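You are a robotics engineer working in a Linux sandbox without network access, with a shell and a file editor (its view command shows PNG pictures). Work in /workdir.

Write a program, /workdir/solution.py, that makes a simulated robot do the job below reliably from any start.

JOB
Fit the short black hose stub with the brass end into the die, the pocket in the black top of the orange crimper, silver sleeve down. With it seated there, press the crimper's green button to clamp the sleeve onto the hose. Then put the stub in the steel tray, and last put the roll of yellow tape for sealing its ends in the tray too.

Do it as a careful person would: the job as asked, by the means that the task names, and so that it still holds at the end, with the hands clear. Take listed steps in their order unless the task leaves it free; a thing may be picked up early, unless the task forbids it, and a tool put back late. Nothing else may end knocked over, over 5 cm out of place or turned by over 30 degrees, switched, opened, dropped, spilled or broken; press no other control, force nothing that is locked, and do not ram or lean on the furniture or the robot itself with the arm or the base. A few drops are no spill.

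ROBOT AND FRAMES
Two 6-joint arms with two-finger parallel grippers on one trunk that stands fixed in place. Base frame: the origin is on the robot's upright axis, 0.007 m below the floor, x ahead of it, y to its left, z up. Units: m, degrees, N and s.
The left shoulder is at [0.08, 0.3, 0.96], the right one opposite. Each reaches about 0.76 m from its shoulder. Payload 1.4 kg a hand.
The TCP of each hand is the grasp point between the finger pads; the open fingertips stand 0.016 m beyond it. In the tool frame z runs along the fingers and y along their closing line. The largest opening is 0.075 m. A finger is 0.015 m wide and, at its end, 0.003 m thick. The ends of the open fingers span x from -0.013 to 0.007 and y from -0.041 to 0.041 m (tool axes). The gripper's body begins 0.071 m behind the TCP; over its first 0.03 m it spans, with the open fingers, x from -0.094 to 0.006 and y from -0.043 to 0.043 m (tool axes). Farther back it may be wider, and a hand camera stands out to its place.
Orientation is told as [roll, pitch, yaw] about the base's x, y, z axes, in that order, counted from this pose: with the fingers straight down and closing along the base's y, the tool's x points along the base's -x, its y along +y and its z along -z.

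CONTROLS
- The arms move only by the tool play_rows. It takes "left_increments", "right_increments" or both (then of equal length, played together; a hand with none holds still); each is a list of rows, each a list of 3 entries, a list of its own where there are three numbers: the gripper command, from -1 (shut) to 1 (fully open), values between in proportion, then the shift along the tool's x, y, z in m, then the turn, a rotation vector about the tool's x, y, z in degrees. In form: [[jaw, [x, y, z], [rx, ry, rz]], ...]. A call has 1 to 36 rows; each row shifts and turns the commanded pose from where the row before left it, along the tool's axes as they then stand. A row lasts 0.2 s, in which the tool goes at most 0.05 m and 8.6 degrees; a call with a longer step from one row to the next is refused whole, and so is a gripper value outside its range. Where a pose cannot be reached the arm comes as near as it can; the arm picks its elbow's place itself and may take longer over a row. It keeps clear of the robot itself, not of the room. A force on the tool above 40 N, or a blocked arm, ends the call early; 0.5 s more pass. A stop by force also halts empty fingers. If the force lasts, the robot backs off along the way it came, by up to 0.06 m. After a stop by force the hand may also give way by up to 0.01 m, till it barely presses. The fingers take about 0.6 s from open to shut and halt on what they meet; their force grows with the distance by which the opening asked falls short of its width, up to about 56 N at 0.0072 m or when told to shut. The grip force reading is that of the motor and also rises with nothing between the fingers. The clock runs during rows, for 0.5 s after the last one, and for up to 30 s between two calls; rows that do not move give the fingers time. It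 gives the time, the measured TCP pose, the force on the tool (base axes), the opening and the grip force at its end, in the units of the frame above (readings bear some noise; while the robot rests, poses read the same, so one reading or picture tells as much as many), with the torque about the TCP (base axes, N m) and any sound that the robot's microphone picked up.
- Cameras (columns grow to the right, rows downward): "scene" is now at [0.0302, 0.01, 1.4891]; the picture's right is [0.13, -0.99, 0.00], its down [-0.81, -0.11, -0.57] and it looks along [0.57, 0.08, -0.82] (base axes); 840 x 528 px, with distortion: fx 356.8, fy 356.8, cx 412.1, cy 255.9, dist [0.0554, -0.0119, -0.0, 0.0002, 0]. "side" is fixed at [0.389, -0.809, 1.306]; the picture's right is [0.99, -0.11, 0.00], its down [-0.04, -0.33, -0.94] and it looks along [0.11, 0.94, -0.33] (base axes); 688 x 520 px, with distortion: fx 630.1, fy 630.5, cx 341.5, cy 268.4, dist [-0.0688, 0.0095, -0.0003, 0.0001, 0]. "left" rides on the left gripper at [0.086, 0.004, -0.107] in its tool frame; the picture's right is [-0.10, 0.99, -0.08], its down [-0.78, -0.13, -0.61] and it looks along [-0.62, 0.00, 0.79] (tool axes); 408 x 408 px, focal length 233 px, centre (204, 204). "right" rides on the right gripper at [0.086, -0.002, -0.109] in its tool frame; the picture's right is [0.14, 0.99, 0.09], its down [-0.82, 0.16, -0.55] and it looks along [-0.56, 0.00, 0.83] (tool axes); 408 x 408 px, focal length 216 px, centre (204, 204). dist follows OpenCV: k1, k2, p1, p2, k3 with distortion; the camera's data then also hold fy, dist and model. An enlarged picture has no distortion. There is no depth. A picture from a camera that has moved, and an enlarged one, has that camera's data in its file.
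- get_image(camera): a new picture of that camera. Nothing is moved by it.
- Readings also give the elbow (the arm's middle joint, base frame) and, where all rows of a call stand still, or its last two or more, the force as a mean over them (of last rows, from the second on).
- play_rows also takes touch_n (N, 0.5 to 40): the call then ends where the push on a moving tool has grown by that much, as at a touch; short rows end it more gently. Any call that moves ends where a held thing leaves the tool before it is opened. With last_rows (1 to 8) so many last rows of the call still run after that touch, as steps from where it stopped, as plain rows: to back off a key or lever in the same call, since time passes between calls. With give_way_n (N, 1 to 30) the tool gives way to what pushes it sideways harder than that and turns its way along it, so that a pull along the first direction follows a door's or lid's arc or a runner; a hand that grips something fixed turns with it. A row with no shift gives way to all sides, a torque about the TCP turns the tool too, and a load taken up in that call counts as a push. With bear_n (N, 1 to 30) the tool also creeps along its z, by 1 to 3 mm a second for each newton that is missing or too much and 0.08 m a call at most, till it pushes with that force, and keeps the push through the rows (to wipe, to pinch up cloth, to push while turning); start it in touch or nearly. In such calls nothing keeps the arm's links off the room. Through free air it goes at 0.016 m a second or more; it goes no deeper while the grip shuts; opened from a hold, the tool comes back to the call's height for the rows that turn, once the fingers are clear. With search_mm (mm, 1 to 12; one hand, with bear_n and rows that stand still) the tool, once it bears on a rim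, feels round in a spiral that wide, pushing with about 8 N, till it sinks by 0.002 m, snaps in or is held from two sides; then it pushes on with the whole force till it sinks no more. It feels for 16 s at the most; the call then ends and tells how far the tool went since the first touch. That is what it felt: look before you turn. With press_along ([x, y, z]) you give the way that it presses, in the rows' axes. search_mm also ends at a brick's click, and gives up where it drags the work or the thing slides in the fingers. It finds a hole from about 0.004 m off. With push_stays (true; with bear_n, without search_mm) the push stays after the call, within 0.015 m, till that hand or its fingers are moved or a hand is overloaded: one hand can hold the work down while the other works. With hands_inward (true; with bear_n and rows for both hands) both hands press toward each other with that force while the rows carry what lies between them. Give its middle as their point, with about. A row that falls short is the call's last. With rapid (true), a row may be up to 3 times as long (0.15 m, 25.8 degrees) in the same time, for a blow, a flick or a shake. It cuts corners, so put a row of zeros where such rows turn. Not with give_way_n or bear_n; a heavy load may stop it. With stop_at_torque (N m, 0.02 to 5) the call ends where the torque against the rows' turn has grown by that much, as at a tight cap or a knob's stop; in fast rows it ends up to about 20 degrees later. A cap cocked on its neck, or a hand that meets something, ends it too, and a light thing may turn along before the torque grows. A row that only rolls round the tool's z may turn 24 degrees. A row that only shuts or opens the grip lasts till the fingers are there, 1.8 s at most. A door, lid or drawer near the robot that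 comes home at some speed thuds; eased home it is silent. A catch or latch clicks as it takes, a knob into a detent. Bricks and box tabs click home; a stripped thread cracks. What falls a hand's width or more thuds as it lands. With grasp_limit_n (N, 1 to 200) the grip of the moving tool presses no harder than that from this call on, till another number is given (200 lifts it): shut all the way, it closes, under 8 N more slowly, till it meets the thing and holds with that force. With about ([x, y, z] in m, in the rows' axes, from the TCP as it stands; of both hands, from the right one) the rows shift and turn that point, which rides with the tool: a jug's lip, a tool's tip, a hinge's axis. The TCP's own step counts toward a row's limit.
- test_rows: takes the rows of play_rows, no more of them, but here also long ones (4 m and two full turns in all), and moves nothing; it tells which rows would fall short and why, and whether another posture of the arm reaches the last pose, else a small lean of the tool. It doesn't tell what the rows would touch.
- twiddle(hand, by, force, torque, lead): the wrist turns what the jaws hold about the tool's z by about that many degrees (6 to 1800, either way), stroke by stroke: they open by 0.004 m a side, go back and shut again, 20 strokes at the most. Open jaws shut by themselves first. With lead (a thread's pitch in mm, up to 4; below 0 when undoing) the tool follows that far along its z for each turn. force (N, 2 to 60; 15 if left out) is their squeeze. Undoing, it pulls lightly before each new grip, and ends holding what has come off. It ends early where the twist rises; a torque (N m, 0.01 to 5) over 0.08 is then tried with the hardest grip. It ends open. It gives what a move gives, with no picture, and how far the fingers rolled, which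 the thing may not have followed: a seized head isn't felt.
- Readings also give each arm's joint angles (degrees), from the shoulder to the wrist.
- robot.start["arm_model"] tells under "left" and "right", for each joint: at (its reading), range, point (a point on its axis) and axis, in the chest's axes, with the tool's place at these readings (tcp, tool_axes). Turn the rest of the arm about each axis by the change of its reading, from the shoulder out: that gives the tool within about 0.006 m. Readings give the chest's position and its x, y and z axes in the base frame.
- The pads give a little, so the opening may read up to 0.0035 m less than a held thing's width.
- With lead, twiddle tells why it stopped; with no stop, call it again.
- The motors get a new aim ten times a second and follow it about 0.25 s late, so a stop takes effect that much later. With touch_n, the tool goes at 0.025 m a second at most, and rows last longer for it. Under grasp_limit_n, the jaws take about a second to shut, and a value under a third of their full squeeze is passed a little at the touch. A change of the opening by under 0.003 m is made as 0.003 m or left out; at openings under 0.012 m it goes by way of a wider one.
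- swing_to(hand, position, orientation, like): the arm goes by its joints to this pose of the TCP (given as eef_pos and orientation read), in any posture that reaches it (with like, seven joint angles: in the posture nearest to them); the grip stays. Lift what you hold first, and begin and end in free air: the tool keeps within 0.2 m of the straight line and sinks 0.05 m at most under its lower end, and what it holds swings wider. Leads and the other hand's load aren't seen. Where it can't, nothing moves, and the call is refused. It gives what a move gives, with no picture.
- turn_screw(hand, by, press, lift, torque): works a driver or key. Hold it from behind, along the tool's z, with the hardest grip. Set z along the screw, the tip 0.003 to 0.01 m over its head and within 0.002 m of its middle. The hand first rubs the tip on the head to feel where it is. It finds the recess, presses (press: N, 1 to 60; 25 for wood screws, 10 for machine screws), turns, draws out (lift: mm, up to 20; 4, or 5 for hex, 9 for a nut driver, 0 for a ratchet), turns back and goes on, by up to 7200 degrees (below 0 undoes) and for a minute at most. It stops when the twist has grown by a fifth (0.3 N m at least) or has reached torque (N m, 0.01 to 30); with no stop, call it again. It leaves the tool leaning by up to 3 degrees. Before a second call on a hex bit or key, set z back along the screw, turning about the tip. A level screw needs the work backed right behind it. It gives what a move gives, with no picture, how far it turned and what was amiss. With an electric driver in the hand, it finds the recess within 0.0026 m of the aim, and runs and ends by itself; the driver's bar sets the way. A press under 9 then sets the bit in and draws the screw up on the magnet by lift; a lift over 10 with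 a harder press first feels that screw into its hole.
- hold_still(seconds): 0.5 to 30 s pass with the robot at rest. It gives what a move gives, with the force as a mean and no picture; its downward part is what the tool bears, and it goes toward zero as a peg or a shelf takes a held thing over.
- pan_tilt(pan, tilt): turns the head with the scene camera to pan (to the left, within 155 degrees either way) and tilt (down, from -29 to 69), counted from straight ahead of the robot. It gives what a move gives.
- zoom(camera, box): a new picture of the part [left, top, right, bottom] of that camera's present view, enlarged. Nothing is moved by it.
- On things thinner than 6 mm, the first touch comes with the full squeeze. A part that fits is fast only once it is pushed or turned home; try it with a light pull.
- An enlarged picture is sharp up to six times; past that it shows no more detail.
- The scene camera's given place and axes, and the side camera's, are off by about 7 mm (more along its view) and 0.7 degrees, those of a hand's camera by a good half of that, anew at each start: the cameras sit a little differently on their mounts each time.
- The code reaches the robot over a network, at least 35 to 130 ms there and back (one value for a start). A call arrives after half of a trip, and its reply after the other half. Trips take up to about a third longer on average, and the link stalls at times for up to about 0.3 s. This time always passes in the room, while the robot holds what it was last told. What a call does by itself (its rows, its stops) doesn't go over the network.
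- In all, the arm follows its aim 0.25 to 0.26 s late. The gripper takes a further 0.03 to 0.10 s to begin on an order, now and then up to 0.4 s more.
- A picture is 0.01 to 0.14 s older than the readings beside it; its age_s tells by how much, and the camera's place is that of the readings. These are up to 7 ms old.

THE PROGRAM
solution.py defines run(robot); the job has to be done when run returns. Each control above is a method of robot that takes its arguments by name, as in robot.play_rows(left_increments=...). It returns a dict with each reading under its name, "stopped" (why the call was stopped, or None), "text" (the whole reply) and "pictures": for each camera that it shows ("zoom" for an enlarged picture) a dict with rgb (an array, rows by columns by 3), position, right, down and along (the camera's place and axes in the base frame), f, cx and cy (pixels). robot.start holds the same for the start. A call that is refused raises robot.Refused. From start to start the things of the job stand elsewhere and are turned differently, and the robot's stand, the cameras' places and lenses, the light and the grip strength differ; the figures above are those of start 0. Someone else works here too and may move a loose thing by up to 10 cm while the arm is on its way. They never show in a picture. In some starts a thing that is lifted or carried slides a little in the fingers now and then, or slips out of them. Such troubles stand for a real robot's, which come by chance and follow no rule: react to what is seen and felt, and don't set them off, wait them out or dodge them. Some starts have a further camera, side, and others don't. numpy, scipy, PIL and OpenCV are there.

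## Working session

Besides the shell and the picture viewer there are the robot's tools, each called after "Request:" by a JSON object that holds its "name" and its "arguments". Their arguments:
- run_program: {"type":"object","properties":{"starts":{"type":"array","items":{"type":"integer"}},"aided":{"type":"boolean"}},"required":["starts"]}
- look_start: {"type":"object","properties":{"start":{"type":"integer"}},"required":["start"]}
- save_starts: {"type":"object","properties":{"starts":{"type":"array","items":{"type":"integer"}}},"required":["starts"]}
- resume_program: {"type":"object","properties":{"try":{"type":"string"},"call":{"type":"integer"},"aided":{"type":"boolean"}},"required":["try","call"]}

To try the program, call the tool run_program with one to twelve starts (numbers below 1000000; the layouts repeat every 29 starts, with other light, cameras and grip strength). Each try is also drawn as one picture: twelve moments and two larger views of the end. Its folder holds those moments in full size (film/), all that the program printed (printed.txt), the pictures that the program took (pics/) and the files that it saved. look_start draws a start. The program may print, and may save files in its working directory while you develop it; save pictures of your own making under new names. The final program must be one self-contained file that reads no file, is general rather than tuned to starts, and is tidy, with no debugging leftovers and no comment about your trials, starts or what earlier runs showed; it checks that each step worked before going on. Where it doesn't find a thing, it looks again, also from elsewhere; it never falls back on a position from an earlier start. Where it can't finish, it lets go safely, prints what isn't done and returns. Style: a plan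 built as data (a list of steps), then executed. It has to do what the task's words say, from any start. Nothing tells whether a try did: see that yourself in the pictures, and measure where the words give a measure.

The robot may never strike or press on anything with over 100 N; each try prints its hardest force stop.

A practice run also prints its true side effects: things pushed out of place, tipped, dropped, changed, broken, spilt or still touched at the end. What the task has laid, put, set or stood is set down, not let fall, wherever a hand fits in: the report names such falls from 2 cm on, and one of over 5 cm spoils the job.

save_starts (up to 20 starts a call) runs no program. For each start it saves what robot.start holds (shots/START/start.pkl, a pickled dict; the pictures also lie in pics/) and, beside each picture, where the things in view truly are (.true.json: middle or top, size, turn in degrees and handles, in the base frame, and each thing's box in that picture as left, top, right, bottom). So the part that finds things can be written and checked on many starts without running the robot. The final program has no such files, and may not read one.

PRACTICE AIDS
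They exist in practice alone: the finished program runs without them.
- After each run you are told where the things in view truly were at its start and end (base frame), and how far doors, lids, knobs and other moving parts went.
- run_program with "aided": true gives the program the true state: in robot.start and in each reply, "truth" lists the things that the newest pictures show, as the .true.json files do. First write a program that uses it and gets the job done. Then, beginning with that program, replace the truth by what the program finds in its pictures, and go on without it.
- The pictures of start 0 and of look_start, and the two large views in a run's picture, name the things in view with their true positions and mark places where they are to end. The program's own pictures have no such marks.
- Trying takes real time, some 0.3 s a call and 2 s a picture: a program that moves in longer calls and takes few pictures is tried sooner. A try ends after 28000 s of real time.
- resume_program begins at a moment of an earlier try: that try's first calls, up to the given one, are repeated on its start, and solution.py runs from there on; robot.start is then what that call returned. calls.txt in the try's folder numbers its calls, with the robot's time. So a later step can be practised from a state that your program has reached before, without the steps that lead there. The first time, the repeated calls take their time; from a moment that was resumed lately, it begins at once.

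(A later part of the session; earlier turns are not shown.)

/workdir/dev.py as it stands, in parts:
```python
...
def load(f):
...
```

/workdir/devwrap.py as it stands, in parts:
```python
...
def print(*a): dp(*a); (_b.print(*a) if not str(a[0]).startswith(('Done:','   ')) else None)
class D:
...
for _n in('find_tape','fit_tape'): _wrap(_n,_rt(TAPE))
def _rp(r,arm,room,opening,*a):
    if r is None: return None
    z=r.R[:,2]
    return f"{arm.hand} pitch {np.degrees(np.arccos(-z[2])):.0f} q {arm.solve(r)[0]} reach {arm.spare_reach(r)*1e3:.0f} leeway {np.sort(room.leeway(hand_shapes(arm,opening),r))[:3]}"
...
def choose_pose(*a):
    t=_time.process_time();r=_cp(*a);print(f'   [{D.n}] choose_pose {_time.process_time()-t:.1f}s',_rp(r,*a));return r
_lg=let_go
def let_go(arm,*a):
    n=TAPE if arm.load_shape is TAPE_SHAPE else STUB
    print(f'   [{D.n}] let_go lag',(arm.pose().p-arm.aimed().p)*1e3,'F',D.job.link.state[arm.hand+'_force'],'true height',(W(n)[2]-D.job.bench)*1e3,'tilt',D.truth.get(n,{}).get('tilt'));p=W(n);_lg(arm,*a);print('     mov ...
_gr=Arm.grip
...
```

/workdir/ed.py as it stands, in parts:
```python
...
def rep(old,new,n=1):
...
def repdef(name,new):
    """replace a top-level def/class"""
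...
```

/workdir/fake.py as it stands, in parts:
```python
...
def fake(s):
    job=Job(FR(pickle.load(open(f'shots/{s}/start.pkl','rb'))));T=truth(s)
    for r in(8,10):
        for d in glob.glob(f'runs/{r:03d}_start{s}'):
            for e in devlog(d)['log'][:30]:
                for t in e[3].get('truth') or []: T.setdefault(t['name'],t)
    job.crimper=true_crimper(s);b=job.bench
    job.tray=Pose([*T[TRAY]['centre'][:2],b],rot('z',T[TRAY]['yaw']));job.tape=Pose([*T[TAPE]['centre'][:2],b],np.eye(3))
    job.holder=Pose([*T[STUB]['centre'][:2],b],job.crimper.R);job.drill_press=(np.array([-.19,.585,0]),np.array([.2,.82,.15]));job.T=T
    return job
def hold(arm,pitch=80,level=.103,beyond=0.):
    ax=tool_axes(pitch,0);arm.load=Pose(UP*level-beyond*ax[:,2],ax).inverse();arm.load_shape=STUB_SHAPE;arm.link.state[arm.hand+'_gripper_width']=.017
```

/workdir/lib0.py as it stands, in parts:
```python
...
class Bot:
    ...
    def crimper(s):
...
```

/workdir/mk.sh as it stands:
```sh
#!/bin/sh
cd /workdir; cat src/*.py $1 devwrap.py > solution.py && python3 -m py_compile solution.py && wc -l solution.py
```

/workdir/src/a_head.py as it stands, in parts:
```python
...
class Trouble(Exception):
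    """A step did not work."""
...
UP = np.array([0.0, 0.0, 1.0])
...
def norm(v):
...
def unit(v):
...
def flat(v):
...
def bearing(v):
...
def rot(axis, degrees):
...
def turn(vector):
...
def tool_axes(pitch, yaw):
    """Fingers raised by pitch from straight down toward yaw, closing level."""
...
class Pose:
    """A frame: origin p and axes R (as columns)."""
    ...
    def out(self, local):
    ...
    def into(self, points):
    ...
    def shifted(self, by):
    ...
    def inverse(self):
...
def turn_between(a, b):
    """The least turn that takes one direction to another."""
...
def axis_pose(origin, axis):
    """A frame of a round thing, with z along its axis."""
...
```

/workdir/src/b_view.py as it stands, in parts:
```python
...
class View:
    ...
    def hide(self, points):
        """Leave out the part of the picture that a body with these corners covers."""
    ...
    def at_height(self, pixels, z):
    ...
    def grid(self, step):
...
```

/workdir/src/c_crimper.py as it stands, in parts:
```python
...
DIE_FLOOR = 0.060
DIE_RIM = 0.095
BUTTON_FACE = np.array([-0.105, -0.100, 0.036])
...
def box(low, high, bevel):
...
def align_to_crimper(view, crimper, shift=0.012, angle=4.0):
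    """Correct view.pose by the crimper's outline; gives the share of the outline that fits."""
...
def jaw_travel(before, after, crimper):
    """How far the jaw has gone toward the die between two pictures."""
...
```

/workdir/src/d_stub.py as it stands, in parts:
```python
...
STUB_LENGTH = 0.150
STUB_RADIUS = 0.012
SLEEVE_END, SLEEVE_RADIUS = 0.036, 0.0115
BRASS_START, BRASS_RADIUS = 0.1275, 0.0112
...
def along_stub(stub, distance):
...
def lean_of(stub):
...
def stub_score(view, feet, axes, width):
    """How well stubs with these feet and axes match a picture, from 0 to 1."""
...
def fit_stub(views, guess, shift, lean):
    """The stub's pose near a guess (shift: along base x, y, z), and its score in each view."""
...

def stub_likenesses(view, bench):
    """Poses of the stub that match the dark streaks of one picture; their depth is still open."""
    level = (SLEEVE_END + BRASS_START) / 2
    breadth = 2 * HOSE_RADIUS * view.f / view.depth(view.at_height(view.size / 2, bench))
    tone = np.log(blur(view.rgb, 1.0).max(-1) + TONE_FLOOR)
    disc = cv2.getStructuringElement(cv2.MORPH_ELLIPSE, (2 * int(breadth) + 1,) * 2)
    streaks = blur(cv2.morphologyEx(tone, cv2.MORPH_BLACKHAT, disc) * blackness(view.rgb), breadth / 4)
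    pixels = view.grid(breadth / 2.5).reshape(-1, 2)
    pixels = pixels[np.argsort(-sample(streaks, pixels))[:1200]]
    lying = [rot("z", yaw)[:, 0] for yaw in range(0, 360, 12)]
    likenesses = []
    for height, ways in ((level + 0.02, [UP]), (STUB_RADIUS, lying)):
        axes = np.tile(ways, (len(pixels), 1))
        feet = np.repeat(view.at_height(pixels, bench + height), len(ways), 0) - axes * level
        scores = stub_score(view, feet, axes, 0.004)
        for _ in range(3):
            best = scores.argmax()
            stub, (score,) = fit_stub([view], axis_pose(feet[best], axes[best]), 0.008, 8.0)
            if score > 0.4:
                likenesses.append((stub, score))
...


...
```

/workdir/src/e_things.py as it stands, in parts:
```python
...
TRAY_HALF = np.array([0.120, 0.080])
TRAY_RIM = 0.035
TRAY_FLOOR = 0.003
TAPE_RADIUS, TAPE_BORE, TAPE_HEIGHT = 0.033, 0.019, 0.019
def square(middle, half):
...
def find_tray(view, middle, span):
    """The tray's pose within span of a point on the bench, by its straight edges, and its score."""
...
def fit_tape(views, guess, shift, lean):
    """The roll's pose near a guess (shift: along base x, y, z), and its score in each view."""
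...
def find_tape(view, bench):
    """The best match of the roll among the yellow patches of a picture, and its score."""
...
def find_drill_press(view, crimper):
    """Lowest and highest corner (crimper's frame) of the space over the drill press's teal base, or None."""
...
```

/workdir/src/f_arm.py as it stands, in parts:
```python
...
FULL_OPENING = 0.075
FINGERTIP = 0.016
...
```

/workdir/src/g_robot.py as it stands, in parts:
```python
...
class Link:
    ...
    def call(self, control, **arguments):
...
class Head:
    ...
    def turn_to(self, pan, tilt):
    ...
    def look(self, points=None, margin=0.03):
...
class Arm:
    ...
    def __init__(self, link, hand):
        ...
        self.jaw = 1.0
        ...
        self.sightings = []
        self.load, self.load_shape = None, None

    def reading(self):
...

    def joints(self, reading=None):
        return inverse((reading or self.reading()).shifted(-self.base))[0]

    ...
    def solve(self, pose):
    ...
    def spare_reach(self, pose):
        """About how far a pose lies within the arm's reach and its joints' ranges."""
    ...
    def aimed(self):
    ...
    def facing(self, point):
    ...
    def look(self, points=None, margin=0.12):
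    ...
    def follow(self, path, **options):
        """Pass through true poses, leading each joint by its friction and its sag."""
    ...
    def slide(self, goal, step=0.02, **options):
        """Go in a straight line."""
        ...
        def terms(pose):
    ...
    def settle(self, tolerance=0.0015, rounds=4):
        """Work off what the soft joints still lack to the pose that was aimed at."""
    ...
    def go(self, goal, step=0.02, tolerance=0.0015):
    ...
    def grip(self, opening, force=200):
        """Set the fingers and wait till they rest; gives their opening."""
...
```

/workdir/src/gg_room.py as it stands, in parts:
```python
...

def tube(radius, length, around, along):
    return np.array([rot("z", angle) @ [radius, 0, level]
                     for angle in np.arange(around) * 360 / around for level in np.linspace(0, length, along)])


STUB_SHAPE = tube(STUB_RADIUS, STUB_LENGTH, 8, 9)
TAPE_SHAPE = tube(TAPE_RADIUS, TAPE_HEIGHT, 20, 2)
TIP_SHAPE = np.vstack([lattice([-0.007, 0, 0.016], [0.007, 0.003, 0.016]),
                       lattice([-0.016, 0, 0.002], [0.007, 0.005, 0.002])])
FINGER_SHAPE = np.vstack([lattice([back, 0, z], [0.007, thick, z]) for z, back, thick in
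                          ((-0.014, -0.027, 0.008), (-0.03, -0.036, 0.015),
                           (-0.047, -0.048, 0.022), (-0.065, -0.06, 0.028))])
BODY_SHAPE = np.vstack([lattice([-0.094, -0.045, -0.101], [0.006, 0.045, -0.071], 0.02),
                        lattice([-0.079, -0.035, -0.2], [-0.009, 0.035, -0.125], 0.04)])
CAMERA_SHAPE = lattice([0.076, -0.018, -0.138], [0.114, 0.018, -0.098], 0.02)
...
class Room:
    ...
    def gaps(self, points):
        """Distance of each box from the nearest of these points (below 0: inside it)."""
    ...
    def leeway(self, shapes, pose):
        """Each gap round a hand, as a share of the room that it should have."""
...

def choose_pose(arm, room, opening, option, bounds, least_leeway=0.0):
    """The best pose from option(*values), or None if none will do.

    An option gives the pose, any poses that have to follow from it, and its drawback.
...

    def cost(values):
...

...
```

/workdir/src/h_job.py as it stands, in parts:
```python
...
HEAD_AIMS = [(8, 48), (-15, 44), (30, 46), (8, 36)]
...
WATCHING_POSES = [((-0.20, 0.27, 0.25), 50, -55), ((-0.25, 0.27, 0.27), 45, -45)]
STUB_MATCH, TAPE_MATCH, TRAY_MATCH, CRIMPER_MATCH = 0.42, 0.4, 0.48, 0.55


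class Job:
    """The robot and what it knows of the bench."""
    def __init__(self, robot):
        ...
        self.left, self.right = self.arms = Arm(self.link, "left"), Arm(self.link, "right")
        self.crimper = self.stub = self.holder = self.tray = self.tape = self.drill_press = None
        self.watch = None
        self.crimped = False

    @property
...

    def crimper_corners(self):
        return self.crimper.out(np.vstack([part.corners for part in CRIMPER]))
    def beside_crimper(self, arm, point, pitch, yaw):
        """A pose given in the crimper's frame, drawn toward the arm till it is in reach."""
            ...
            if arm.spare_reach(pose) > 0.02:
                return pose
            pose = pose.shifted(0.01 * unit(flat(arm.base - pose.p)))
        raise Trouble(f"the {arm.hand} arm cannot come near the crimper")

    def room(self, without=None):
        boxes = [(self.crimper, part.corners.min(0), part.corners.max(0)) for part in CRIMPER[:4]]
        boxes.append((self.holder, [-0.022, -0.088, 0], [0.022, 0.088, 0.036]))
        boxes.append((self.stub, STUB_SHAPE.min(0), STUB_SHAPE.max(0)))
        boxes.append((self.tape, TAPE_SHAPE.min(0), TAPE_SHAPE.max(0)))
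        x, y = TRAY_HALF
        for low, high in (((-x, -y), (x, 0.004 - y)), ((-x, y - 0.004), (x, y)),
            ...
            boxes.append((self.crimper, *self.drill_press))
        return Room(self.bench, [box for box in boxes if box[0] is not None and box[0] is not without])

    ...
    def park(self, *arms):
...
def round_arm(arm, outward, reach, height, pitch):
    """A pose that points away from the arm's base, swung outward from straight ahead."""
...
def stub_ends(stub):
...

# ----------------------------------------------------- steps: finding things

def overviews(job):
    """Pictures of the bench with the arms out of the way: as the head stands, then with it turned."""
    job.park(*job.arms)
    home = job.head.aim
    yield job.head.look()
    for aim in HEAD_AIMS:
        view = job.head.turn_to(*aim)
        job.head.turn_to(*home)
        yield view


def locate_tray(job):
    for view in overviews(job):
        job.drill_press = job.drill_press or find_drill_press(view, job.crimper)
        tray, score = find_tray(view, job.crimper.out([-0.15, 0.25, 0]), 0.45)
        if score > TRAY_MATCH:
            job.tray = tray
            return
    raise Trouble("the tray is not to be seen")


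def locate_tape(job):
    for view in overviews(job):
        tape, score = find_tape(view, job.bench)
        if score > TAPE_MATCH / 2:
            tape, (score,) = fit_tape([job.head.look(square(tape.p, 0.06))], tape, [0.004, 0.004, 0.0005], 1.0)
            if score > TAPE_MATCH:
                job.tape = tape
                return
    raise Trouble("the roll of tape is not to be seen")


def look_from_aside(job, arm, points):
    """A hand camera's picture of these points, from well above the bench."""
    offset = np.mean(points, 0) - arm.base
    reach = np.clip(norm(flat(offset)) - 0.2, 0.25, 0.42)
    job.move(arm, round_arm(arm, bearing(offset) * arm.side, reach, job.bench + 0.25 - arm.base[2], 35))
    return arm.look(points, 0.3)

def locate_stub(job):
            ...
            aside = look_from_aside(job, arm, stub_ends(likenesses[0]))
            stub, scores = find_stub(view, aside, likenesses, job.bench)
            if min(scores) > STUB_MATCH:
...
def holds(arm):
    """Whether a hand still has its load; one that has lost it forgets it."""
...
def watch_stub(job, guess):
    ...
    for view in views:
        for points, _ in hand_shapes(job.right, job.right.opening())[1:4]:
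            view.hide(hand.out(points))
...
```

```bash
cd /workdir && cp -r src src_bak1 && python3 - <<'EOF'
from ed import *
s=open('src/h_job.py').read()
head=s[:s.index('# ----------------------------------------------------- steps: finding things')]
tail='''# ----------------------------------------------------- steps: finding things

def overviews(job):
    """Pictures of the bench with the arms out of the way: as the head stands, then with it turned."""
    job.park(*job.free_arms())
    home = job.head.aim
    yield job.head.look()
    for aim in HEAD_AIMS[1:]:
        view = job.head.turn_to(*aim)
        job.head.turn_to(*home)
        yield view


def locate_tray(job):
    for view in overviews(job):
        job.drill_press = job.drill_press or find_drill_press(view, job.crimper)
        tray, score = find_tray(view, job.crimper.out([-0.15, 0.25, 0]), 0.45)
        if score > TRAY_MATCH:
            job.tray = tray
            return
    raise Trouble("the tray is not to be seen")


def locate_tape(job):
    job.lying[TAPE] = None
    for view in overviews(job):
        tape, score = find_tape(view, job.bench)
        if score > TAPE.match / 2:
            tape, (score,) = fit_tape([job.head.look(square(tape.p, 0.06))], tape, [0.004, 0.004, 0.0005], 1.0)
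            if score > TAPE.match:
                job.lying[TAPE] = tape
                return
    raise Trouble("the roll of tape is not to be seen")


def look_from_aside(job, arm, points):
    """A hand camera's picture of these points, from well above the bench."""
    offset = np.mean(points, 0) - arm.base
    reach = np.clip(norm(flat(offset)) - 0.2, 0.25, 0.4)
    job.move(arm, round_arm(arm, bearing(offset) * arm.side, reach, job.bench + 0.25 - arm.base[2], 35))
    return arm.look(points, 0.3)


def locate_stub(job):
    job.lying[STUB] = None
    for view in overviews(job):
        for likeness in stub_likenesses(view, job.crimper):
            close = job.head.look(stub_ends(likeness), 0.08)
            likeness, (score,) = fit_stub([close], likeness, 0.008, 6.0)
            arms = sorted(job.arms, key=lambda arm: norm(likeness.p - arm.base))
            for arm in arms if score > STUB.match else ():
                stub, scores = find_stub(close, look_from_aside(job, arm, stub_ends(likeness)), likeness, job.bench)
                job.park(arm)
                if min(scores) > STUB.match:
                    job.lying[STUB] = stub
                    return
    raise Trouble("the hose stub is not to be seen")


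def survey_bench(job):
    locate_tray(job)
    locate_tape(job)
    locate_stub(job)
    if lean_of(job.lying[STUB]) < 15:
        job.holder = Pose([*job.lying[STUB].p[:2], job.bench], job.crimper.R)


# ------------------------------------------------- taking up and setting down

def shortfall(value, wanted, scale):
    return (max(wanted - value, 0) / scale) ** 2


def awkwardness(arm, pose):
    """A drawback for a wrist that is bent aside or rolled far, and for a stretched elbow."""
    joints, reach = arm.solve(pose)
    return (joints[4] / 60) ** 2 + (joints[5] / 300) ** 2 + shortfall(reach, 0.028, 0.02)


def resting(pose, points, height):
    """The pose, raised or lowered till the lowest of its points is at that height."""
    return pose.shifted(UP * (height - pose.out(points)[:, 2].min()))


def check_hold(arm):
    if not arm.holds():
        raise Trouble(f"the {arm.kind.name} slipped out of the fingers")


def see_load(arm):
    """Measure how a load sits in the fingers, by the hand's own camera; gives how far it has slid."""
    check_hold(arm)
    kind, guess = arm.kind, arm.pose() @ arm.load
    view = arm.look(guess.out(kind.shape), 0.25)
    fits = [kind.fit([view], guess, shift, lean) for shift, lean in ((0.004, 3.0), (0.012, 12.0))]
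    seen, (score,) = fits[int(fits[1][1][0] > fits[0][1][0] + 0.03)]
    if score < 0.8 * kind.match:
        return 0.0
    arm.load = arm.pose().inverse() @ seen
    return norm(seen.out(kind.shape) - guess.out(kind.shape)).max()


def take(job, arm, kind, grasp):
    """Grip a thing, correcting the planned grasp by the hand's camera on the way in, and lift it."""
    thing = job.lying[kind]
    back = way_back(job, grasp)
    job.park(job.other(arm))
    arm.grip(kind.opening)
    job.move(arm, grasp.shifted(0.06 * back))
    job.lying[kind] = None
    for distance in kind.looks:
        arm.go(grasp.shifted(distance * back), 0.01, 0.002)
        seen, (score,) = kind.fit([arm.look(thing.out(kind.shape), 0.2)], thing, 0.006, 2.0)
        shift = seen.out(thing.into(grasp.p)) - grasp.p
        if score < kind.match or norm(shift) > 0.025:
            arm.slide(grasp.shifted(0.06 * back))
            raise Trouble(f"the {kind.name} is no longer where it was")
        grasp, thing = grasp.shifted(shift), thing.shifted(shift)
        arm.go(grasp.shifted(distance * back), 0.01, 0.002)
    arm.slide(grasp, 0.006)
    if abs(arm.grip(0, kind.force) - kind.width) > 0.008:
        let_go(job, arm, kind.opening)
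        raise Trouble(f"the fingers missed the {kind.name}")
    arm.kind, arm.load = kind, arm.pose().inverse() @ thing
    arm.follow([tilted_into_reach(arm, grasp.shifted(UP * rise), arm.load) for rise in np.arange(0.01, 0.071, 0.01)])
    arm.settle(0.004, 2)
    see_load(arm)


def take_with_either_hand(job, kind, plan_grasp):
    """Take a thing with the hand that has the better grasp; gives that arm."""
    grasps = {arm: plan_grasp(job, arm) for arm in job.arms}
    arm = min(job.arms, key=lambda arm: grasps[arm].cost)
    if grasps[arm].pose is None:
        job.lying[kind] = None
        raise Trouble(f"the {kind.name} is out of reach")
    take(job, arm, kind, grasps[arm].pose)
    return arm


def tilted_into_reach(arm, pose, load):
    """The pose, tilted back about its load's foot as far as the arm's reach asks."""
    foot = pose.out(load.p)
    for tilt in range(20):
        axes = turn(-tilt * rot("z", arm.facing(foot))[:, 1]) @ pose.R
        tilted = Pose(foot - axes @ load.p, axes)
        if arm.solve(tilted)[1] > 0.002:
            return tilted
    return pose


def way_back(job, pose):
    """The direction in which a hand leaves what it has held: backward, and near the bench also upward."""
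    return unit(UP * (pose.p[2] < job.bench + 0.06) - pose.R[:, 2])


def let_go(job, arm, opening):
    """Hand the load's weight over, open the fingers and draw them back."""
    arm.sag = np.zeros(6)
    arm.slide(arm.pose())
    arm.grip(opening)
    arm.load = None
    arm.slide(arm.aimed().shifted(0.06 * way_back(job, arm.aimed())), 0.012)


def plan_place(job, arm, area, half, drawback):
    """The pose in which a load rests on a level area with these half sides."""
    kind, points = arm.kind, arm.load.out(arm.kind.shape)
    hand = Pose(points.mean(0), kind.resting_axes(arm.load)).inverse()
    lowest = np.vstack([fingertips(arm.opening()), points])

    def option(x, y, heading, roll, incline):
        axes = rot("z", heading) @ rot("y", incline * 10) @ rot("x", roll * kind.roll)
        pose = resting(area @ Pose([x, y, 0], axes) @ hand, lowest, area.p[2])
        inset = (half - np.abs(area.into(pose.out(points))[:, :2])).min()
        return pose, (shortfall(inset, 0.022, 0.008) + 0.6 * (roll ** 2 + incline ** 2)
                      + awkwardness(arm, pose) + drawback(pose @ arm.load))

    bounds = [*((0.03 - side, side - 0.03) for side in half), (-200, 200), (-1, 1), (-1, 1)]
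    return choose_pose(arm, job.room(), kind.release, option, bounds, -0.2).pose


def hover_over(job, arm, plan):
    """Carry a load over its place, planning that anew till neither the load nor the tray has moved."""
    job.park(job.other(arm))
    for _ in range(4):
        place = plan()
        if place is None:
            return None
        job.move(arm, tilted_into_reach(arm, place.shifted(UP * 0.07), arm.load))
        arm.go(place.shifted(UP * 0.05), 0.01, 0.003)
        if see_load(arm) < 0.007 and follow_tray(job) < 0.008:
            return place
    raise Trouble(f"the tray or the {arm.kind.name} does not keep still")


def follow_tray(job):
    """Look for the tray near where it was; gives how far it has moved."""
    before, rim = job.tray, square(0, np.r_[TRAY_HALF, 0])
    tray, score = find_tray(job.head.look(square(before.p, 0.22)), before.p, 0.12)
    if score < 0.85 * TRAY_MATCH:
        raise Trouble("the tray is not to be made out")
    if tray.R[:, 0] @ before.R[:, 0] < 0:
        tray = tray @ Pose(np.zeros(3), rot("z", 180))
    moved = norm(tray.out(rim) - before.out(rim)).max()
    if moved >= 0.008:
        for kind, pose in job.lying.items():
            if pose is not None and in_tray(job, kind, pose):
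                job.lying[kind] = tray @ before.inverse() @ pose
        job.tray = tray
    return moved


def set_down(job, arm, place):
    """Lower a hovering load till it is borne, and let go if it lies flat."""
    kind, guess = arm.kind, arm.pose() @ arm.load
    view = job.head.look(guess.out(kind.shape), 0.05)
    hide_hand(view, arm)
    seen, (score,) = kind.fit([view], guess, [0.006, 0.006, 0.003], 1.0)
    if score > kind.match:
        place = place.shifted(flat((guess.out(kind.shape) - seen.out(kind.shape)).mean(0)))
    arm.go(place.shifted(UP * 0.04), 0.01, 0.002)
    for height in (0.012, -0.004, -0.009, -0.014, -0.02):
        if not arm.slide(place.shifted(UP * height), 0.005) or arm.pose().p[2] > place.p[2] + height + 0.006:
            break
    see_load(arm)
    laid = arm.pose() @ arm.load
    if laid.out(kind.shape)[:, 2].max() > job.bench + kind.resting_height:
        arm.slide(place.shifted(UP * 0.07), 0.012)
        raise Trouble(f"the {kind.name} came down on something")
    let_go(job, arm, kind.release)
    job.lying[kind] = laid


def lay_on_bench(job, arm, drawback=lambda pose: 0.0):
    """Set a load down on the free strip of the bench in front of the crimper."""
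    strip = job.crimper @ Pose([-0.205, 0.1, 0], np.eye(3))
    place = hover_over(job, arm, lambda: plan_place(job, arm, strip, np.array([0.105, 0.34]), drawback))
    if place is None:
        raise Trouble("no free place on the bench is in reach")
    set_down(job, arm, place)


def in_tray(job, kind, pose):
    places = job.tray.into(pose.out(kind.shape))
    return np.all(np.abs(places[:, :2]) < TRAY_HALF + 0.005) and places[:, 2].mean() < TRAY_RIM


def lay_in_tray(job, drawback):
    """Set the load down in the tray; False if the hand that has it does not reach."""
    arm = job.carrier()
    place = hover_over(job, arm, lambda: plan_place(job, arm, job.tray.shifted(UP * TRAY_FLOOR), TRAY_HALF, drawback))
    if place is not None:
        set_down(job, arm, place)
    return place is not None


# ------------------------------------------------------------ steps: the die

GRASP_LEVEL = 0.103
GRASP_PITCH = 80.0


def stub_grasp(around, pitch, level, beyond):
    """A hand's pose in the stub's frame; with a pitch below 0 its camera is at the sleeve's end."""
    axes = tool_axes(pitch, around)
    return Pose(UP * level - beyond * axes[:, 2], axes)


def grasp_drawback(job, arm, pose, beyond):
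    clearance = pose.out(fingertips(STUB.width))[:, 2].min() - job.lying[STUB].out(STUB.shape)[:, 2].min()
    return shortfall(clearance, 0.001, 0.0015) + (beyond / 0.008) ** 2 + awkwardness(arm, pose)


def plan_die_grasp(job, arm):
    """A grasp in which the stub can go straight on into the die."""
    def option(around, pitch, level, beyond):
        hand = stub_grasp(around, pitch, level, beyond)
        pose, seated = job.lying[STUB] @ hand, over_die(job, hand.inverse(), DIE_FLOOR)
        return pose, (grasp_drawback(job, arm, pose, beyond) + ((pitch - GRASP_PITCH) / 12) ** 2
                      + ((level - GRASP_LEVEL) / 0.015) ** 2 + (lean_of(seated @ hand.inverse()) / 4) ** 2)

    bounds = [(-200, 200), (60, 98), (0.085, 0.11), (0, 0.009)]
    return choose_pose(arm, job.room(STUB), STUB.opening, option, bounds)


def plan_stub_grasp(job, arm):
    """Any good grasp on the hose."""
    def option(around, pitch, level, beyond):
        pitch += np.copysign(40, pitch)
        pose = job.lying[STUB] @ stub_grasp(around, pitch, level, beyond)
        return pose, grasp_drawback(job, arm, pose, beyond) + ((abs(pitch) - 90) / 25) ** 2 + ((level - 0.085) / 0.03) ** 2

    bounds = [(-200, 200), (-100, 100), (0.052, 0.112), (0, 0.011)]
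    return choose_pose(arm, job.room(STUB), STUB.opening, option, bounds, -0.5)


def turn_stub_over(job, arm, taker):
    """Lay the stub on the bench so that the taker gets a good grasp of it."""
    def drawback(stub):
        above = stub.R.T @ UP
        pose = stub @ stub_grasp(bearing(-above), 90, GRASP_LEVEL, 0.006)
        return awkwardness(taker, pose) + shortfall(taker.spare_reach(pose), 0.03, 0.05)

    lay_on_bench(job, arm, lambda stub: np.sqrt(drawback(stub)))
    locate_stub(job)


def over_die(job, load, height):
    """The pose that holds the stub upright over the die, the hand turned out of the head's view."""
    arm = job.right
    foot = job.crimper.out(UP * height)
    spare = 0.73 - norm(flat(foot - arm.base - arm.error[6:9]))
    foot = foot + np.clip(spare / 6, -0.002, 0) * job.crimper.R[:, 0]
    axes = tool_axes(GRASP_PITCH, arm.facing(foot) + np.clip(spare * 500, 0, 15))
    axes = turn_between(axes @ load.R[:, 2], UP) @ axes
    return tilted_into_reach(arm, Pose(foot - axes @ load.p, axes), load)


def suits_die(job, arm):
    """Whether a hand holds the stub so that it can seat it."""
    if arm is not job.right or arm.load.R[0, 2] < 0.6:
        return False
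    pose = over_die(job, arm.load, DIE_FLOOR)
    return arm.spare_reach(pose) > -0.002 and job.room().leeway(hand_shapes(arm, STUB.opening)[:4], pose).min() > 0


def pick_up_stub(job):
    for _ in range(5):
        arm = job.carrier()
        if arm is not None and suits_die(job, arm):
            return
        if arm is not None:
            turn_stub_over(job, arm, job.right)
        if job.lying[STUB] is None:
            locate_stub(job)
        grasp = plan_die_grasp(job, job.right).pose
        if grasp is None:
            take_with_either_hand(job, STUB, plan_stub_grasp)
        else:
            take(job, job.right, STUB, grasp)
    raise Trouble("no grasp suits the die")


def watch_die(job):
    """Set the left hand's camera up as a second view of the die."""
    for place in WATCHING_POSES:
        if job.watch is None:
            job.move(job.left, job.beside_crimper(job.left, *place))
            view = job.left.look(job.crimper_corners())
            if align_to_crimper(view, job.crimper, 0.006, 1.5) > CRIMPER_MATCH:
                job.watch = view.given.inverse() @ view.pose
    if job.watch is None:
        raise Trouble("the left hand's camera does not make out the crimper")


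def watch_stub(job, guess):
    """The pose of the stub at the die, from the head's and the left hand's cameras."""
    aside = job.left.look(stub_ends(guess), 0.1)
    aside.pose = aside.given @ job.watch
    views = [job.head.look(stub_ends(guess), 0.06), aside]
    for view in views:
        hide_hand(view, job.right)
    for shift, lean in ((0.006, 3.0), (0.015, 8.0)):
        stub, scores = fit_stub(views, guess, shift, lean)
        if np.mean(scores) > STUB.match:
            return stub
    raise Trouble("the stub is not to be made out at the die")


def is_seated(job, stub):
    foot = job.crimper.into(stub.p)
    return np.abs(foot[:2]).max() < 0.01 and abs(foot[2] - DIE_FLOOR) < 0.006


def seat_stub(job):
    arm = job.right

    def lower_to(height):
        aim = over_die(job, arm.load, height)
        foot = aim.out(arm.load.p)
        if height > DIE_RIM:
            arm.go(aim, 0.008)
        else:
            arm.slide(aim, 0.005)
        check_hold(arm)
        stub = watch_stub(job, arm.pose() @ arm.load)
        arm.load = arm.pose().inverse() @ stub
        return stub.p - foot

    try:
        watch_die(job)
        see_load(arm)
        job.move(arm, over_die(job, arm.load, DIE_RIM + 0.045))
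        see_load(arm)
        for height, tolerance in ((DIE_RIM + 0.03, 0.008), (DIE_RIM + 0.008, 0.0022)):
            for _ in range(5):
                if norm(flat(lower_to(height))) < tolerance:
                    break
        if lower_to(DIE_RIM - 0.016)[2] > 0.011:
            raise Trouble("the sleeve caught on the die's edge")
        for depth in (0.006, 0.01):
            lower_to(DIE_FLOOR - depth)
            if is_seated(job, arm.pose() @ arm.load):
                job.lying[STUB] = arm.pose() @ arm.load
                let_go(job, arm, STUB.opening)
                return
        raise Trouble("the stub did not go home in the die")
    finally:
        if arm.holds():
            rise = job.bench + DIE_RIM + 0.045 - arm.aimed().out(arm.load.p)[2]
            arm.slide(tilted_into_reach(arm, arm.aimed().shifted(UP * max(rise, 0)), arm.load), 0.01)


def check_seat(job):
    expected, job.lying[STUB] = job.lying[STUB], None
    stub = watch_stub(job, expected)
    job.lying[STUB] = stub
    if not is_seated(job, stub) or lean_of(stub) > 5:
        raise Trouble("the stub does not stand straight in the die")


# --------------------------------------------------------- steps: the button

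SHUT_TIP = np.array([0.001, 0.0, FINGERTIP])
CLAMPING_TRAVEL = 0.009


def face_button(job):
    """Bring the shut fingertips in front of the button."""
    arm, inward = job.right, job.crimper.R[:, 0]
    face = job.crimper.out(BUTTON_FACE + [0.006, 0, 0.002])

    def option(pitch, yaw, roll):
        axes = job.crimper.R @ tool_axes(pitch, yaw) @ rot("z", roll)
        return Pose(face - axes @ SHUT_TIP, axes), ((90 - pitch) / 50) ** 2 + (yaw / 25) ** 2

    job.press = choose_pose(arm, job.room(), 0.0, option, [(45, 80), (-20, 20), (-100, -50)]).pose
    if job.press is None:
        raise Trouble("the button is out of reach")
    arm.grip(0)
    job.move(arm, job.press.shifted(-0.05 * inward))
    arm.go(job.press.shifted(-0.02 * inward))


def press_button(job):
    """Hold the button in till the jaw has been seen to clamp the sleeve."""
    arm, inward = job.right, job.crimper.R[:, 0]
    die = square(job.crimper.out([0, -0.04, DIE_RIM]), 0.05)
    at_rest = job.head.look(die)

    def clamps(seconds):
        job.link.call("hold_still", seconds=seconds)
        return jaw_travel(at_rest, job.head.look(die), job.crimper) > CLAMPING_TRAVEL

    for depth in (0.002, 0.007, 0.013, 0.02, 0.028):
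        free = arm.slide(job.press.shifted(depth * inward), 0.004)
        clamped = clamps(1.0) and clamps(3.0)
        if clamped or not free:
            break
    arm.slide(job.press.shifted(-0.05 * inward), 0.012)
    if not clamped:
        raise Trouble("the jaw did not close on the sleeve")


# ----------------------------------------------------------- steps: the tray

TAPE_SPOTS = np.array([[x, y, 0] for x in (-0.068, 0.068) for y in (-0.028, 0.028)])


def take_stub(job):
    if job.carrier() is None:
        if job.lying[STUB] is None:
            locate_stub(job)
        take_with_either_hand(job, STUB, plan_stub_grasp)


def lay_stub_in_tray(job):
    def crowding(stub):
        spots = job.tray.out(TAPE_SPOTS)
        levels = np.clip(stub.into(spots)[:, 2], 0, STUB_LENGTH)
        return shortfall(norm(flat(spots - along_stub(stub, levels))).max(), 0.075, 0.02)

    if not lay_in_tray(job, crowding):
        arm = job.carrier()
        turn_stub_over(job, arm, job.other(arm))
        raise Trouble("the other hand has to take it on")


def see_stub_in_tray(job):
    """The stub's pose if the head's camera shows it flat on the tray's floor, else None."""
    view = job.head.look(square(job.tray.p, 0.16))
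    for likeness in stub_likenesses(view, job.crimper):
        foot, top = view.at_height(view.pixels(stub_ends(likeness)), job.bench + TRAY_FLOOR + STUB_RADIUS)
        if abs(norm(top - foot) - STUB_LENGTH) < 0.008:
            stub, (score,) = fit_stub([view], axis_pose(foot, top - foot), [0.004, 0.004, 0.001], 1.0)
            if score > STUB.match and in_tray(job, STUB, stub):
                return stub
    return None


def check_stub_in_tray(job):
    locate_tray(job)
    job.lying[STUB] = see_stub_in_tray(job)
    if job.lying[STUB] is None:
        locate_stub(job)
        if not in_tray(job, STUB, job.lying[STUB]):
            raise Trouble("the stub is not in the tray")


def plan_tape_grasp(job, arm):
    """A grasp across the roll, with a tilt that will do over the tray as well."""
    room = job.room(TAPE)

    def option(heading, tilt, x, y, heading_in_tray):
        axes = tool_axes(tilt, 0)
        hand = resting(Pose(axes @ [0.002, 0, -0.006], axes), fingertips(FULL_OPENING), 0.0025)
        spot = Pose(job.tray.out([x, y, TRAY_FLOOR]), rot("z", heading_in_tray))
        grasp = job.lying[TAPE] @ Pose(np.zeros(3), rot("z", heading)) @ hand
        crowding = shortfall(room.gaps(spot.out(TAPE.shape)).min(), 0.014, 0.007)
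        return grasp, spot @ hand, crowding + (tilt / 80) ** 2 + awkwardness(arm, grasp) + awkwardness(arm, spot @ hand)

    bounds = [(-140, 140), (0, 50), (-0.07, 0.07), (-0.03, 0.03), (-140, 140)]
    return choose_pose(arm, room, FULL_OPENING, option, bounds, -0.2)


def pick_up_tape(job):
    if job.carrier() is None:
        locate_tray(job)
        locate_tape(job)
        take_with_either_hand(job, TAPE, plan_tape_grasp)


def lay_tape_in_tray(job):
    if not lay_in_tray(job, lambda tape: 0.0):
        lay_on_bench(job, job.carrier())
        raise Trouble("it has to be gripped anew")


def check_tape_in_tray(job):
    locate_tray(job)
    locate_tape(job)
    if not in_tray(job, TAPE, job.lying[TAPE]):
        raise Trouble("the roll is not in the tray")


def clear_hands(job):
    """Set down whatever is still held and bring both hands to the sides."""
    arm = job.carrier()
    if arm is not None:
        lay_on_bench(job, arm)
    job.park(*job.arms)


# ---------------------------------------------------------------------- plan

Step = collections.namedtuple("Step", "name action tries resume")

PLAN = [
    Step("check the hands' cameras", check_hand_cameras, 2, check_hand_cameras),
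    Step("find the crimper", find_crimper, 2, find_crimper),
    Step("calibrate the arms", calibrate_arms, 2, calibrate_arms),
    Step("find the tray, the tape and the stub", survey_bench, 2, survey_bench),
    Step("pick up the stub", pick_up_stub, 6, pick_up_stub),
    Step("seat the stub in the die", seat_stub, 6, pick_up_stub),
    Step("bring the hand to the button", face_button, 4, face_button),
    Step("see that the stub is seated", check_seat, 4, pick_up_stub),
    Step("press the green button", press_button, 3, face_button),
    Step("see that the stub stayed seated", check_seat, 3, pick_up_stub),
    Step("take the clamped stub", take_stub, 6, take_stub),
    Step("lay the stub in the tray", lay_stub_in_tray, 6, take_stub),
    Step("see that the stub is in the tray", check_stub_in_tray, 4, take_stub),
    Step("pick up the tape", pick_up_tape, 7, pick_up_tape),
    Step("lay the tape in the tray", lay_tape_in_tray, 6, pick_up_tape),
    Step("see that the tape is in the tray", check_tape_in_tray, 4, pick_up_tape),
    Step("clear the hands", clear_hands, 3, clear_hands),
]


def execute(job, plan):
    """Do the steps in turn, going back where one fails; gives those that are left undone."""
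    actions = [step.action for step in plan]
    failures = collections.Counter()
    index = 0
    while index < len(plan):
        step = plan[index]
        try:
            step.action(job)
        except Trouble as trouble:
            print(f"Could not {step.name}: {trouble}.")
            failures[step] += 1
            if failures[step] >= step.tries:
                break
            index = actions.index(step.resume)
        else:
            print(f"Done: {step.name}.")
            index += 1
    return plan[index:]


def run(robot):
    job = Job(robot)
    undone = execute(job, PLAN)
    if undone:
        print("Not done: " + "; ".join(step.name for step in undone) + ".")
        if job.crimper is not None:
            execute(job, PLAN[-1:])
'''
open('src/h_job.py','w').write(head+tail)
rep('''STUB_MATCH, TAPE_MATCH, TRAY_MATCH, CRIMPER_MATCH = 0.42, 0.4, 0.48, 0.55
''','''TRAY_MATCH, CRIMPER_MATCH = 0.48, 0.55
''')
rep('''        self.crimper = self.stub = self.holder = self.tray = self.tape = self.drill_press = None
        self.watch = None
        self.crimped = False
''','''        self.crimper = self.holder = self.tray = self.drill_press = None
        self.lying = {STUB: None, TAPE: None}
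        self.watch = None    # correction of the left camera's pose while it watches the die
        self.press = None    # pose of the hand that holds the button in
''')
rep('''    def crimper_corners(self):''','''    def other(self, arm):
        return self.right if arm is self.left else self.left

    def carrier(self):
        return next((arm for arm in self.arms if arm.holds()), None)

    def free_arms(self):
        return [arm for arm in self.arms if not arm.holds()]

    def crimper_corners(self):''')
rep('''        boxes.append((self.holder, [-0.022, -0.088, 0], [0.022, 0.088, 0.036]))
        boxes.append((self.stub, STUB_SHAPE.min(0), STUB_SHAPE.max(0)))
        boxes.append((self.tape, TAPE_SHAPE.min(0), TAPE_SHAPE.max(0)))
''','''        boxes += [(self.holder, [-0.02, y - 0.02, 0], [0.02, y + 0.02, 0.036]) for y in (-0.064, 0, 0.064)]
        boxes += [(pose, kind.shape.min(0), kind.shape.max(0))
                  for kind, pose in self.lying.items() if kind is not without]
''')
rep('''if box[0] is not None and box[0] is not without])''','''if box[0] is not None])''')
rep('''        self.load, self.load_shape = None, None
''','''        self.kind, self.load = None, None    # what is held, and its pose in the tool frame
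''')
rep('''    def joints(self, reading=None):''','''    def holds(self):
        """Whether the hand still has its load; one that has lost it forgets it."""
        if self.opening() < 0.009:
            self.load = None
        return self.load is not None

    def joints(self, reading=None):''')
rep('''def tube(radius, length, around, along):
    return np.array([rot("z", angle) @ [radius, 0, level]
                     for angle in np.arange(around) * 360 / around for level in np.linspace(0, length, along)])


STUB_SHAPE = tube(STUB_RADIUS, STUB_LENGTH, 8, 9)
TAPE_SHAPE = tube(TAPE_RADIUS, TAPE_HEIGHT, 20, 2)
''','')
repdef('hand_shapes','''
def both_fingers(finger, opening):
    finger = finger + [0, opening / 2, 0]
    return np.vstack([finger, finger * [1, -1, 1]])


def fingertips(opening):
    return both_fingers(TIP_SHAPE, opening)


def hand_shapes(arm, opening):
    """Points in the tool frame for each part of a hand and its load, with the room that it should have."""
    shapes = [(fingertips(opening), 0.008), (both_fingers(FINGER_SHAPE, opening), 0.014),
              (BODY_SHAPE, 0.02), (CAMERA_SHAPE, 0.016)]
    if arm.load is not None:
        shapes.append((arm.load.out(arm.kind.shape), 0.014))
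    return shapes


def hide_hand(view, arm):
    for points, _ in hand_shapes(arm, arm.opening())[1:4]:
        view.hide(arm.pose().out(points))
''')
rep('''def choose_pose(arm, room, opening, option, bounds, least_leeway=0.0):
    """The best pose from option(*values), or None if none will do.
''','''Choice = collections.namedtuple("Choice", "pose cost")


def choose_pose(arm, room, opening, option, bounds, least_leeway=0.0):
    """The best pose from option(*values), or None if none will do, with its cost.
''')
rep('''            return pose
    return None


def move''','''            return Choice(pose, found.fun)
    return Choice(None, np.inf)


def move''')
open('src/ee_kinds.py','w').write('''

# ------------------------------------------------------ things that are carried

def tube(radius, length, around, along):
    return np.array([rot("z", angle) @ [radius, 0, level]
                     for angle in np.arange(around) * 360 / around for level in np.linspace(0, length, along)])


class Stub:
    """The hose stub, as the hands deal with it."""

    name = "stub"
    shape = tube(STUB_RADIUS, STUB_LENGTH, 8, 13)
    fit, match = staticmethod(fit_stub), 0.42
    opening, width, release, force = 0.046, 0.019, 0.034, 200
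    looks = (0.045, 0.008)    # distances from the grasp at which the hand's camera corrects it
    roll = 45                 # how far it may be rolled aside as it is set down
    resting_height = 0.05     # its top stays under this height where it lies flat

    @staticmethod
    def resting_axes(load):
        """Axes in the tool frame that are level (x, y) and upright (z) where the held thing lies flat."""
        along = load.R[:, 2]
        across = unit(np.cross(along, UP))
        return np.column_stack([along, across, np.cross(along, across)])


class Tape:
    """The roll of tape, in the same terms."""

    name = "roll"
    shape = tube(TAPE_RADIUS, TAPE_HEIGHT, 20, 2)
    fit, match = staticmethod(fit_tape), 0.4
    opening, width, release, force = 0.075, 0.065, 0.075, 25
    looks = (0.05, 0.028)
    roll = 10
    resting_height = 0.038

    @staticmethod
    def resting_axes(load):
        return load.R


STUB, TAPE = Stub(), Tape()
''')
rep('''def stub_likenesses(view, bench):
    """Poses of the stub that match the dark streaks of one picture; their depth is still open."""
    level = (SLEEVE_END + BRASS_START) / 2
''','''def stub_likenesses(view, crimper):
    """Poses of the stub that match the dark streaks of one picture; their depth is still open."""
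    level, bench = (SLEEVE_END + BRASS_START) / 2, crimper.p[2]
''')
rep('''    pixels = view.grid(breadth / 2.5).reshape(-1, 2)
''','''    pixels = view.grid(breadth / 2.5).reshape(-1, 2)
    x, y, _ = crimper.into(view.at_height(pixels, bench + 0.05)).T
    pixels = pixels[(np.abs(x + 0.1) < 0.3) & (np.abs(y - 0.1) < 0.55)]
''')
repdef('find_stub','''
def find_stub(first, second, likeness, bench):
    """A likeness from the first view at the depth that the second bears out best, and its scores."""
    offset = along_stub(likeness, STUB_LENGTH / 2) - first.pose.p
    ray = unit(offset)
    scales = ((bench + np.arange(0.005, 0.17, 0.003) - first.pose.p[2]) / offset[2])[:, None]
    across = scales * (likeness.R[:, 2] - ray * (likeness.R[:, 2] @ ray))
    inward = np.sqrt(np.maximum(1 - norm(across) ** 2, 0))[:, None] * ray
    axes = unit(np.vstack([across + inward, across - inward]))
    feet = np.tile(first.pose.p + scales * offset, (2, 1)) - axes * STUB_LENGTH / 2
    best = stub_score(second, feet, axes, 0.005).argmax()
    return fit_stub([first, second], axis_pose(feet[best], axes[best]), 0.007, 6.0)
''')
# dev tools: STUB/TAPE names now belong to the program
import re
for f in('devwrap.py','dev.py','fake.py'):
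    s=open(f).read();s=re.sub(r'\bSTUB\b','NSTUB',s);s=re.sub(r'\bTAPE\b','NTAPE',s);s=re.sub(r'\bTRAY\b','NTRAY',s);open(f,'w').write(s)
s=open('devwrap.py').read()
s=s.replace("_rp(r,*a));return r","_rp(r.pose,*a),'cost %.1f'%r.cost);return r").replace("def let_go(arm,*a):","def let_go(job,arm,*a):").replace("_lg(arm,*a)","_lg(job,arm,*a)").replace("arm.load_shape is TAPE_SHAPE","arm.kind is TAPE")
s=s.replace("def _rp(","STUB.fit=fit_stub;TAPE.fit=fit_tape\n_sl=see_load\ndef see_load(arm):\n    r=_sl(arm);print(f'   [{D.n}] slid {r*1e3:.1f} mid',arm.load.out(arm.kind.shape).mean(0)*1e3,'axis',arm.load.R[:,2]*100,'open',arm.opening());return r\ndef _rp(")
open('devwrap.py','w').write(s)
s=open('fake.py').read()
s=s.replace("job.tape=","job.lying[TAPE]=").replace("arm.load_shape=STUB_SHAPE","arm.kind=STUB");open('fake.py','w').write(s)
EOF
ls src; ./mk.sh; cat > t.py <<'EOF'
exec(open('fake.py').read())
from multiprocessing import Pool
def desc(job,a,p,op,wo=None):
    if p is None: return ' | None'
    R=job.room(wo);sh=hand_shapes(a,op)
    return f" | p {np.degrees(np.arccos(-p.R[2,2])):.0f} q {np.round(a.solve(p)[0][2:]).astype(int)} g {[int(R.gaps(p.out(x)).min()*1e3) for x,_ in sh]}"
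def f(s):
    job=fake(s);a=job.right;o=f"{s:2d} r {norm(flat(job.tray.p-a.base)):.3f}";t=time.process_time()
    job.lying[STUB]=job.crimper@Pose([0,.006,DIE_FLOOR],np.eye(3))
    g=plan_stub_grasp(job,a).pose;o+=desc(job,a,g,.046,STUB)+f' lv {job.lying[STUB].into(g.p)[2]*1e3:.0f}'
    hold(a);a.load=g.inverse()@job.lying[STUB];job.lying[STUB]=None
    def crowding(stub):
        spots = job.tray.out(TAPE_SPOTS)
        levels = np.clip(stub.into(spots)[:, 2], 0, STUB_LENGTH)
        return shortfall(norm(flat(spots - along_stub(stub, levels))).max(), 0.075, 0.02)
    p=plan_place(job,a,job.tray.shifted(UP*TRAY_FLOOR),TRAY_HALF,crowding);o+=desc(job,a,p,.034)
    if p:
        job.lying[STUB]=p@a.load;o+=f' incl {lean_of(p@a.load):.0f} top {((p@a.load).out(STUB.shape)[:,2].max()-job.bench)*1e3:.0f}';a.load=None;a=job.left
        g=plan_tape_grasp(job,a).pose;o+='\n          '+desc(job,a,g,.075,TAPE)
        if g:
            a.kind=TAPE;a.load=g.inverse()@job.lying[TAPE];job.lying[TAPE]=None;job.link.state['left_gripper_width']=.065
            o+=desc(job,a,plan_place(job,a,job.tray.shifted(UP*TRAY_FLOOR),TRAY_HALF,lambda t:0),.075)
    return o+' %.0fs'%(time.process_time()-t)
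print('\n'.join(Pool(2).map(f,range(19))))
EOF
python3 t.py
```

```text
a_head.py
b_view.py
c_crimper.py
d_stub.py
e_things.py
ee_kinds.py
f_arm.py
g_robot.py
gg_room.py
h_job.py
1936 solution.py
 0 r 0.612 | p 84 q [ 82 -23  -9   1] g [42, 39, 47, 14] lv 85 | p 20 q [  51   58   -1 -107] g [30, 14, 33, 82, 17] incl 90 top 34
           | p 13 q [67 60  0  2] g [31, 24, 59, 76] | p 13 q [ 51  75  12 -72] g [19, 13, 57, 58, 12] 8s
 1 r 0.620 | p 83 q [ 63 -14 -10   1] g [43, 36, 44, 14] lv 87 | p 23 q [ 51  54  -3 111] g [41, 13, 28, 78, 14] incl 90 top 35
           | p 1 q [52 78  0 -1] g [44, 38, 68, 85] | p 1 q [55 77  0 -2] g [18, 13, 56, 82, 19] 7s
 2 r 0.630 | p 94 q [ 35 -19  -1   0] g [36, 33, 42, 6] lv 77 | p 39 q [49 42 21 47] g [47, 13, 23, 57, 15] incl 84 top 42
           | p 35 q [95 24  1 -1] g [57, 54, 74, 155] | p 35 q [51 42 -5  8] g [8, 13, 42, 38, 18] 7s
 3 r 0.584 | p 84 q [ 65 -18  -8   1] g [42, 39, 47, 14] lv 85 | p 19 q [ 51  57  -4 -96] g [43, 14, 36, 81, 19] incl 90 top 34
           | p 1 q [80 65  0 41] g [47, 13, 34, 136] | p 1 q [59 74  0 -7] g [11, 13, 57, 83, 21] 9s
 4 r 0.621 | p 83 q [ 79 -22 -11   1] g [43, 33, 41, 14] lv 87 | p 22 q [ 51  53   0 111] g [34, 13, 25, 82, 13] incl 91 top 35
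           | p 7 q [52 71 -1  7] g [42, 15, 31, 129] | p 7 q [54 70  0  0] g [17, 16, 56, 72, 15] 8s
 5 r 0.598 | p 84 q [ 78 -21 -10   1] g [43, 36, 44, 14] lv 86 | p 16 q [ 52  62   0 111] g [30, 16, 37, 84, 17] incl 89 top 34
           | p 9 q [81 59  0 -3] g [46, 38, 66, 100] | p 8 q [52 71  0 -1] g [16, 13, 58, 70, 14] 7s
 6 r 0.668 | p 83 q [ 66 -17 -10   1] g [43, 35, 43, 14] lv 86 | p 32 q [ 47  43  -1 -98] g [29, 4, 20, 73, 17] incl 89 top 36
           | p 20 q [66 52  0 -1] g [63, 37, 51, 46] | p 20 q [ 54  58   6 -15] g [12, 13, 49, 36, 13] 8s
 7 r 0.540 | p 84 q [ 96 -28  -9   1] g [43, 37, 45, 14] lv 86 | p 7 q [ 51  73   5 108] g [42, 25, 42, 91, 18] incl 90 top 32
           | p 10 q [61 66  0  0] g [55, 32, 51, 91] | p 10 q [52 70  1 -6] g [17, 13, 59, 70, 16] 8s
 8 r 0.606 | p 84 q [ 74 -22  -9   1] g [43, 37, 45, 14] lv 86 | p 18 q [ 52  58   1 110] g [33, 18, 31, 84, 15] incl 91 top 35
           | p 1 q [77 65  0 -3] g [44, 36, 68, 100] | p 1 q [52 76  0  3] g [17, 14, 58, 82, 19] 7s
 9 r 0.686 | p 83 q [ 73 -19 -10   1] g [44, 34, 41, 14] lv 87 | p 37 q [  46   38    4 -104] g [46, 9, 14, 68, 17] incl 89 top 36
           | p 24 q [ 89  46  16 -41] g [60, 48, 18, 28] | p 23 q [ 59  54   9 -24] g [13, 13, 48, 28, 15] 9s
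10 r 0.633 | p 86 q [ 49 -13 -10   1] g [41, 39, 47, 12] lv 84 | p 28 q [51 49  0 96] g [34, 11, 26, 73, 17] incl 89 top 33
           | p 42 q [ 51  35   9 -11] g [29, 12, 24, 68] | p 41 q [ 80  25  14 -18] g [24, 13, 36, 22, 17] 8s
11 r 0.676 | p 83 q [ 81 -22 -11   1] g [43, 33, 41, 14] lv 86 | p 33 q [  47   43    2 -102] g [29, 4, 18, 74, 17] incl 89 top 36
           | p 17 q [108  42   1  -2] g [80, 61, 20, 110] | p 17 q [ 69  56   4 -17] g [13, 14, 53, 43, 14] 9s
12 r 0.689 | p 82 q [ 79 -19 -10   1] g [44, 31, 39, 14] lv 87 | p 40 q [ 49  36   6 -93] g [31, 4, 22, 68, 17] incl 82 top 48
           | p 23 q [52 57 -6 15] g [31, 8, 28, 73] | p 23 q [ 52  58   8 -19] g [8, 13, 51, 17, 15] 8s
13 r 0.660 | p 84 q [ 56 -14  -9   1] g [43, 40, 48, 14] lv 86 | p 29 q [ 50  46  -4 110] g [34, 11, 17, 77, 17] incl 92 top 36
           | p 8 q [80 59  0  0] g [44, 29, 46, 101] | p 8 q [53 70  0 -3] g [17, 14, 55, 72, 13] 7s
14 r 0.607 | p 84 q [ 75 -21 -10   1] g [43, 38, 46, 14] lv 86 | p 19 q [ 51  57  -1 109] g [43, 18, 29, 82, 13] incl 90 top 34
           | p 18 q [95 44 -1  2] g [39, 34, 68, 136] | p 19 q [52 61  1 -2] g [16, 13, 51, 57, 14] 8s
15 r 0.604 | p 84 q [ 82 -24 -10   1] g [43, 37, 45, 14] lv 87 | p 19 q [ 51  58   2 107] g [49, 16, 29, 83, 17] incl 91 top 35
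           | p 17 q [73 52  0  1] g [48, 16, 32, 112] | p 17 q [52 62  1 -5] g [17, 14, 52, 60, 14] 8s
16 r 0.690 | p 82 q [ 69 -16 -10   1] g [44, 31, 39, 14] lv 87 | p 34 q [  43   44    6 -110] g [32, 5, 15, 75, 16] incl 90 top 35
           | p 12 q [80 55  0 -2] g [26, 19, 56, 76] | p 13 q [ 51  73  11 -67] g [18, 12, 58, 57, 11] 8s
17 r 0.574 | p 84 q [ 94 -27  -9   1] g [43, 37, 45, 14] lv 86 | p 25 q [51 52  3 97] g [37, 33, 25, 76, 18] incl 90 top 34
           | p 11 q [92 54 -1  4] g [73, 37, 26, 145] | p 12 q [ 52  70   6 -31] g [16, 13, 57, 80, 16] 9s
18 r 0.614 | p 82 q [ 70 -15 -11   1] g [43, 32, 40, 14] lv 87 | p 24 q [ 51  53  -1 111] g [51, 20, 25, 81, 13] incl 90 top 35
           | p 0 q [70 71  0 -1] g [38, 31, 65, 86] | p 0 q [70 72  0  1] g [16, 17, 57, 83, 15] 8s
```

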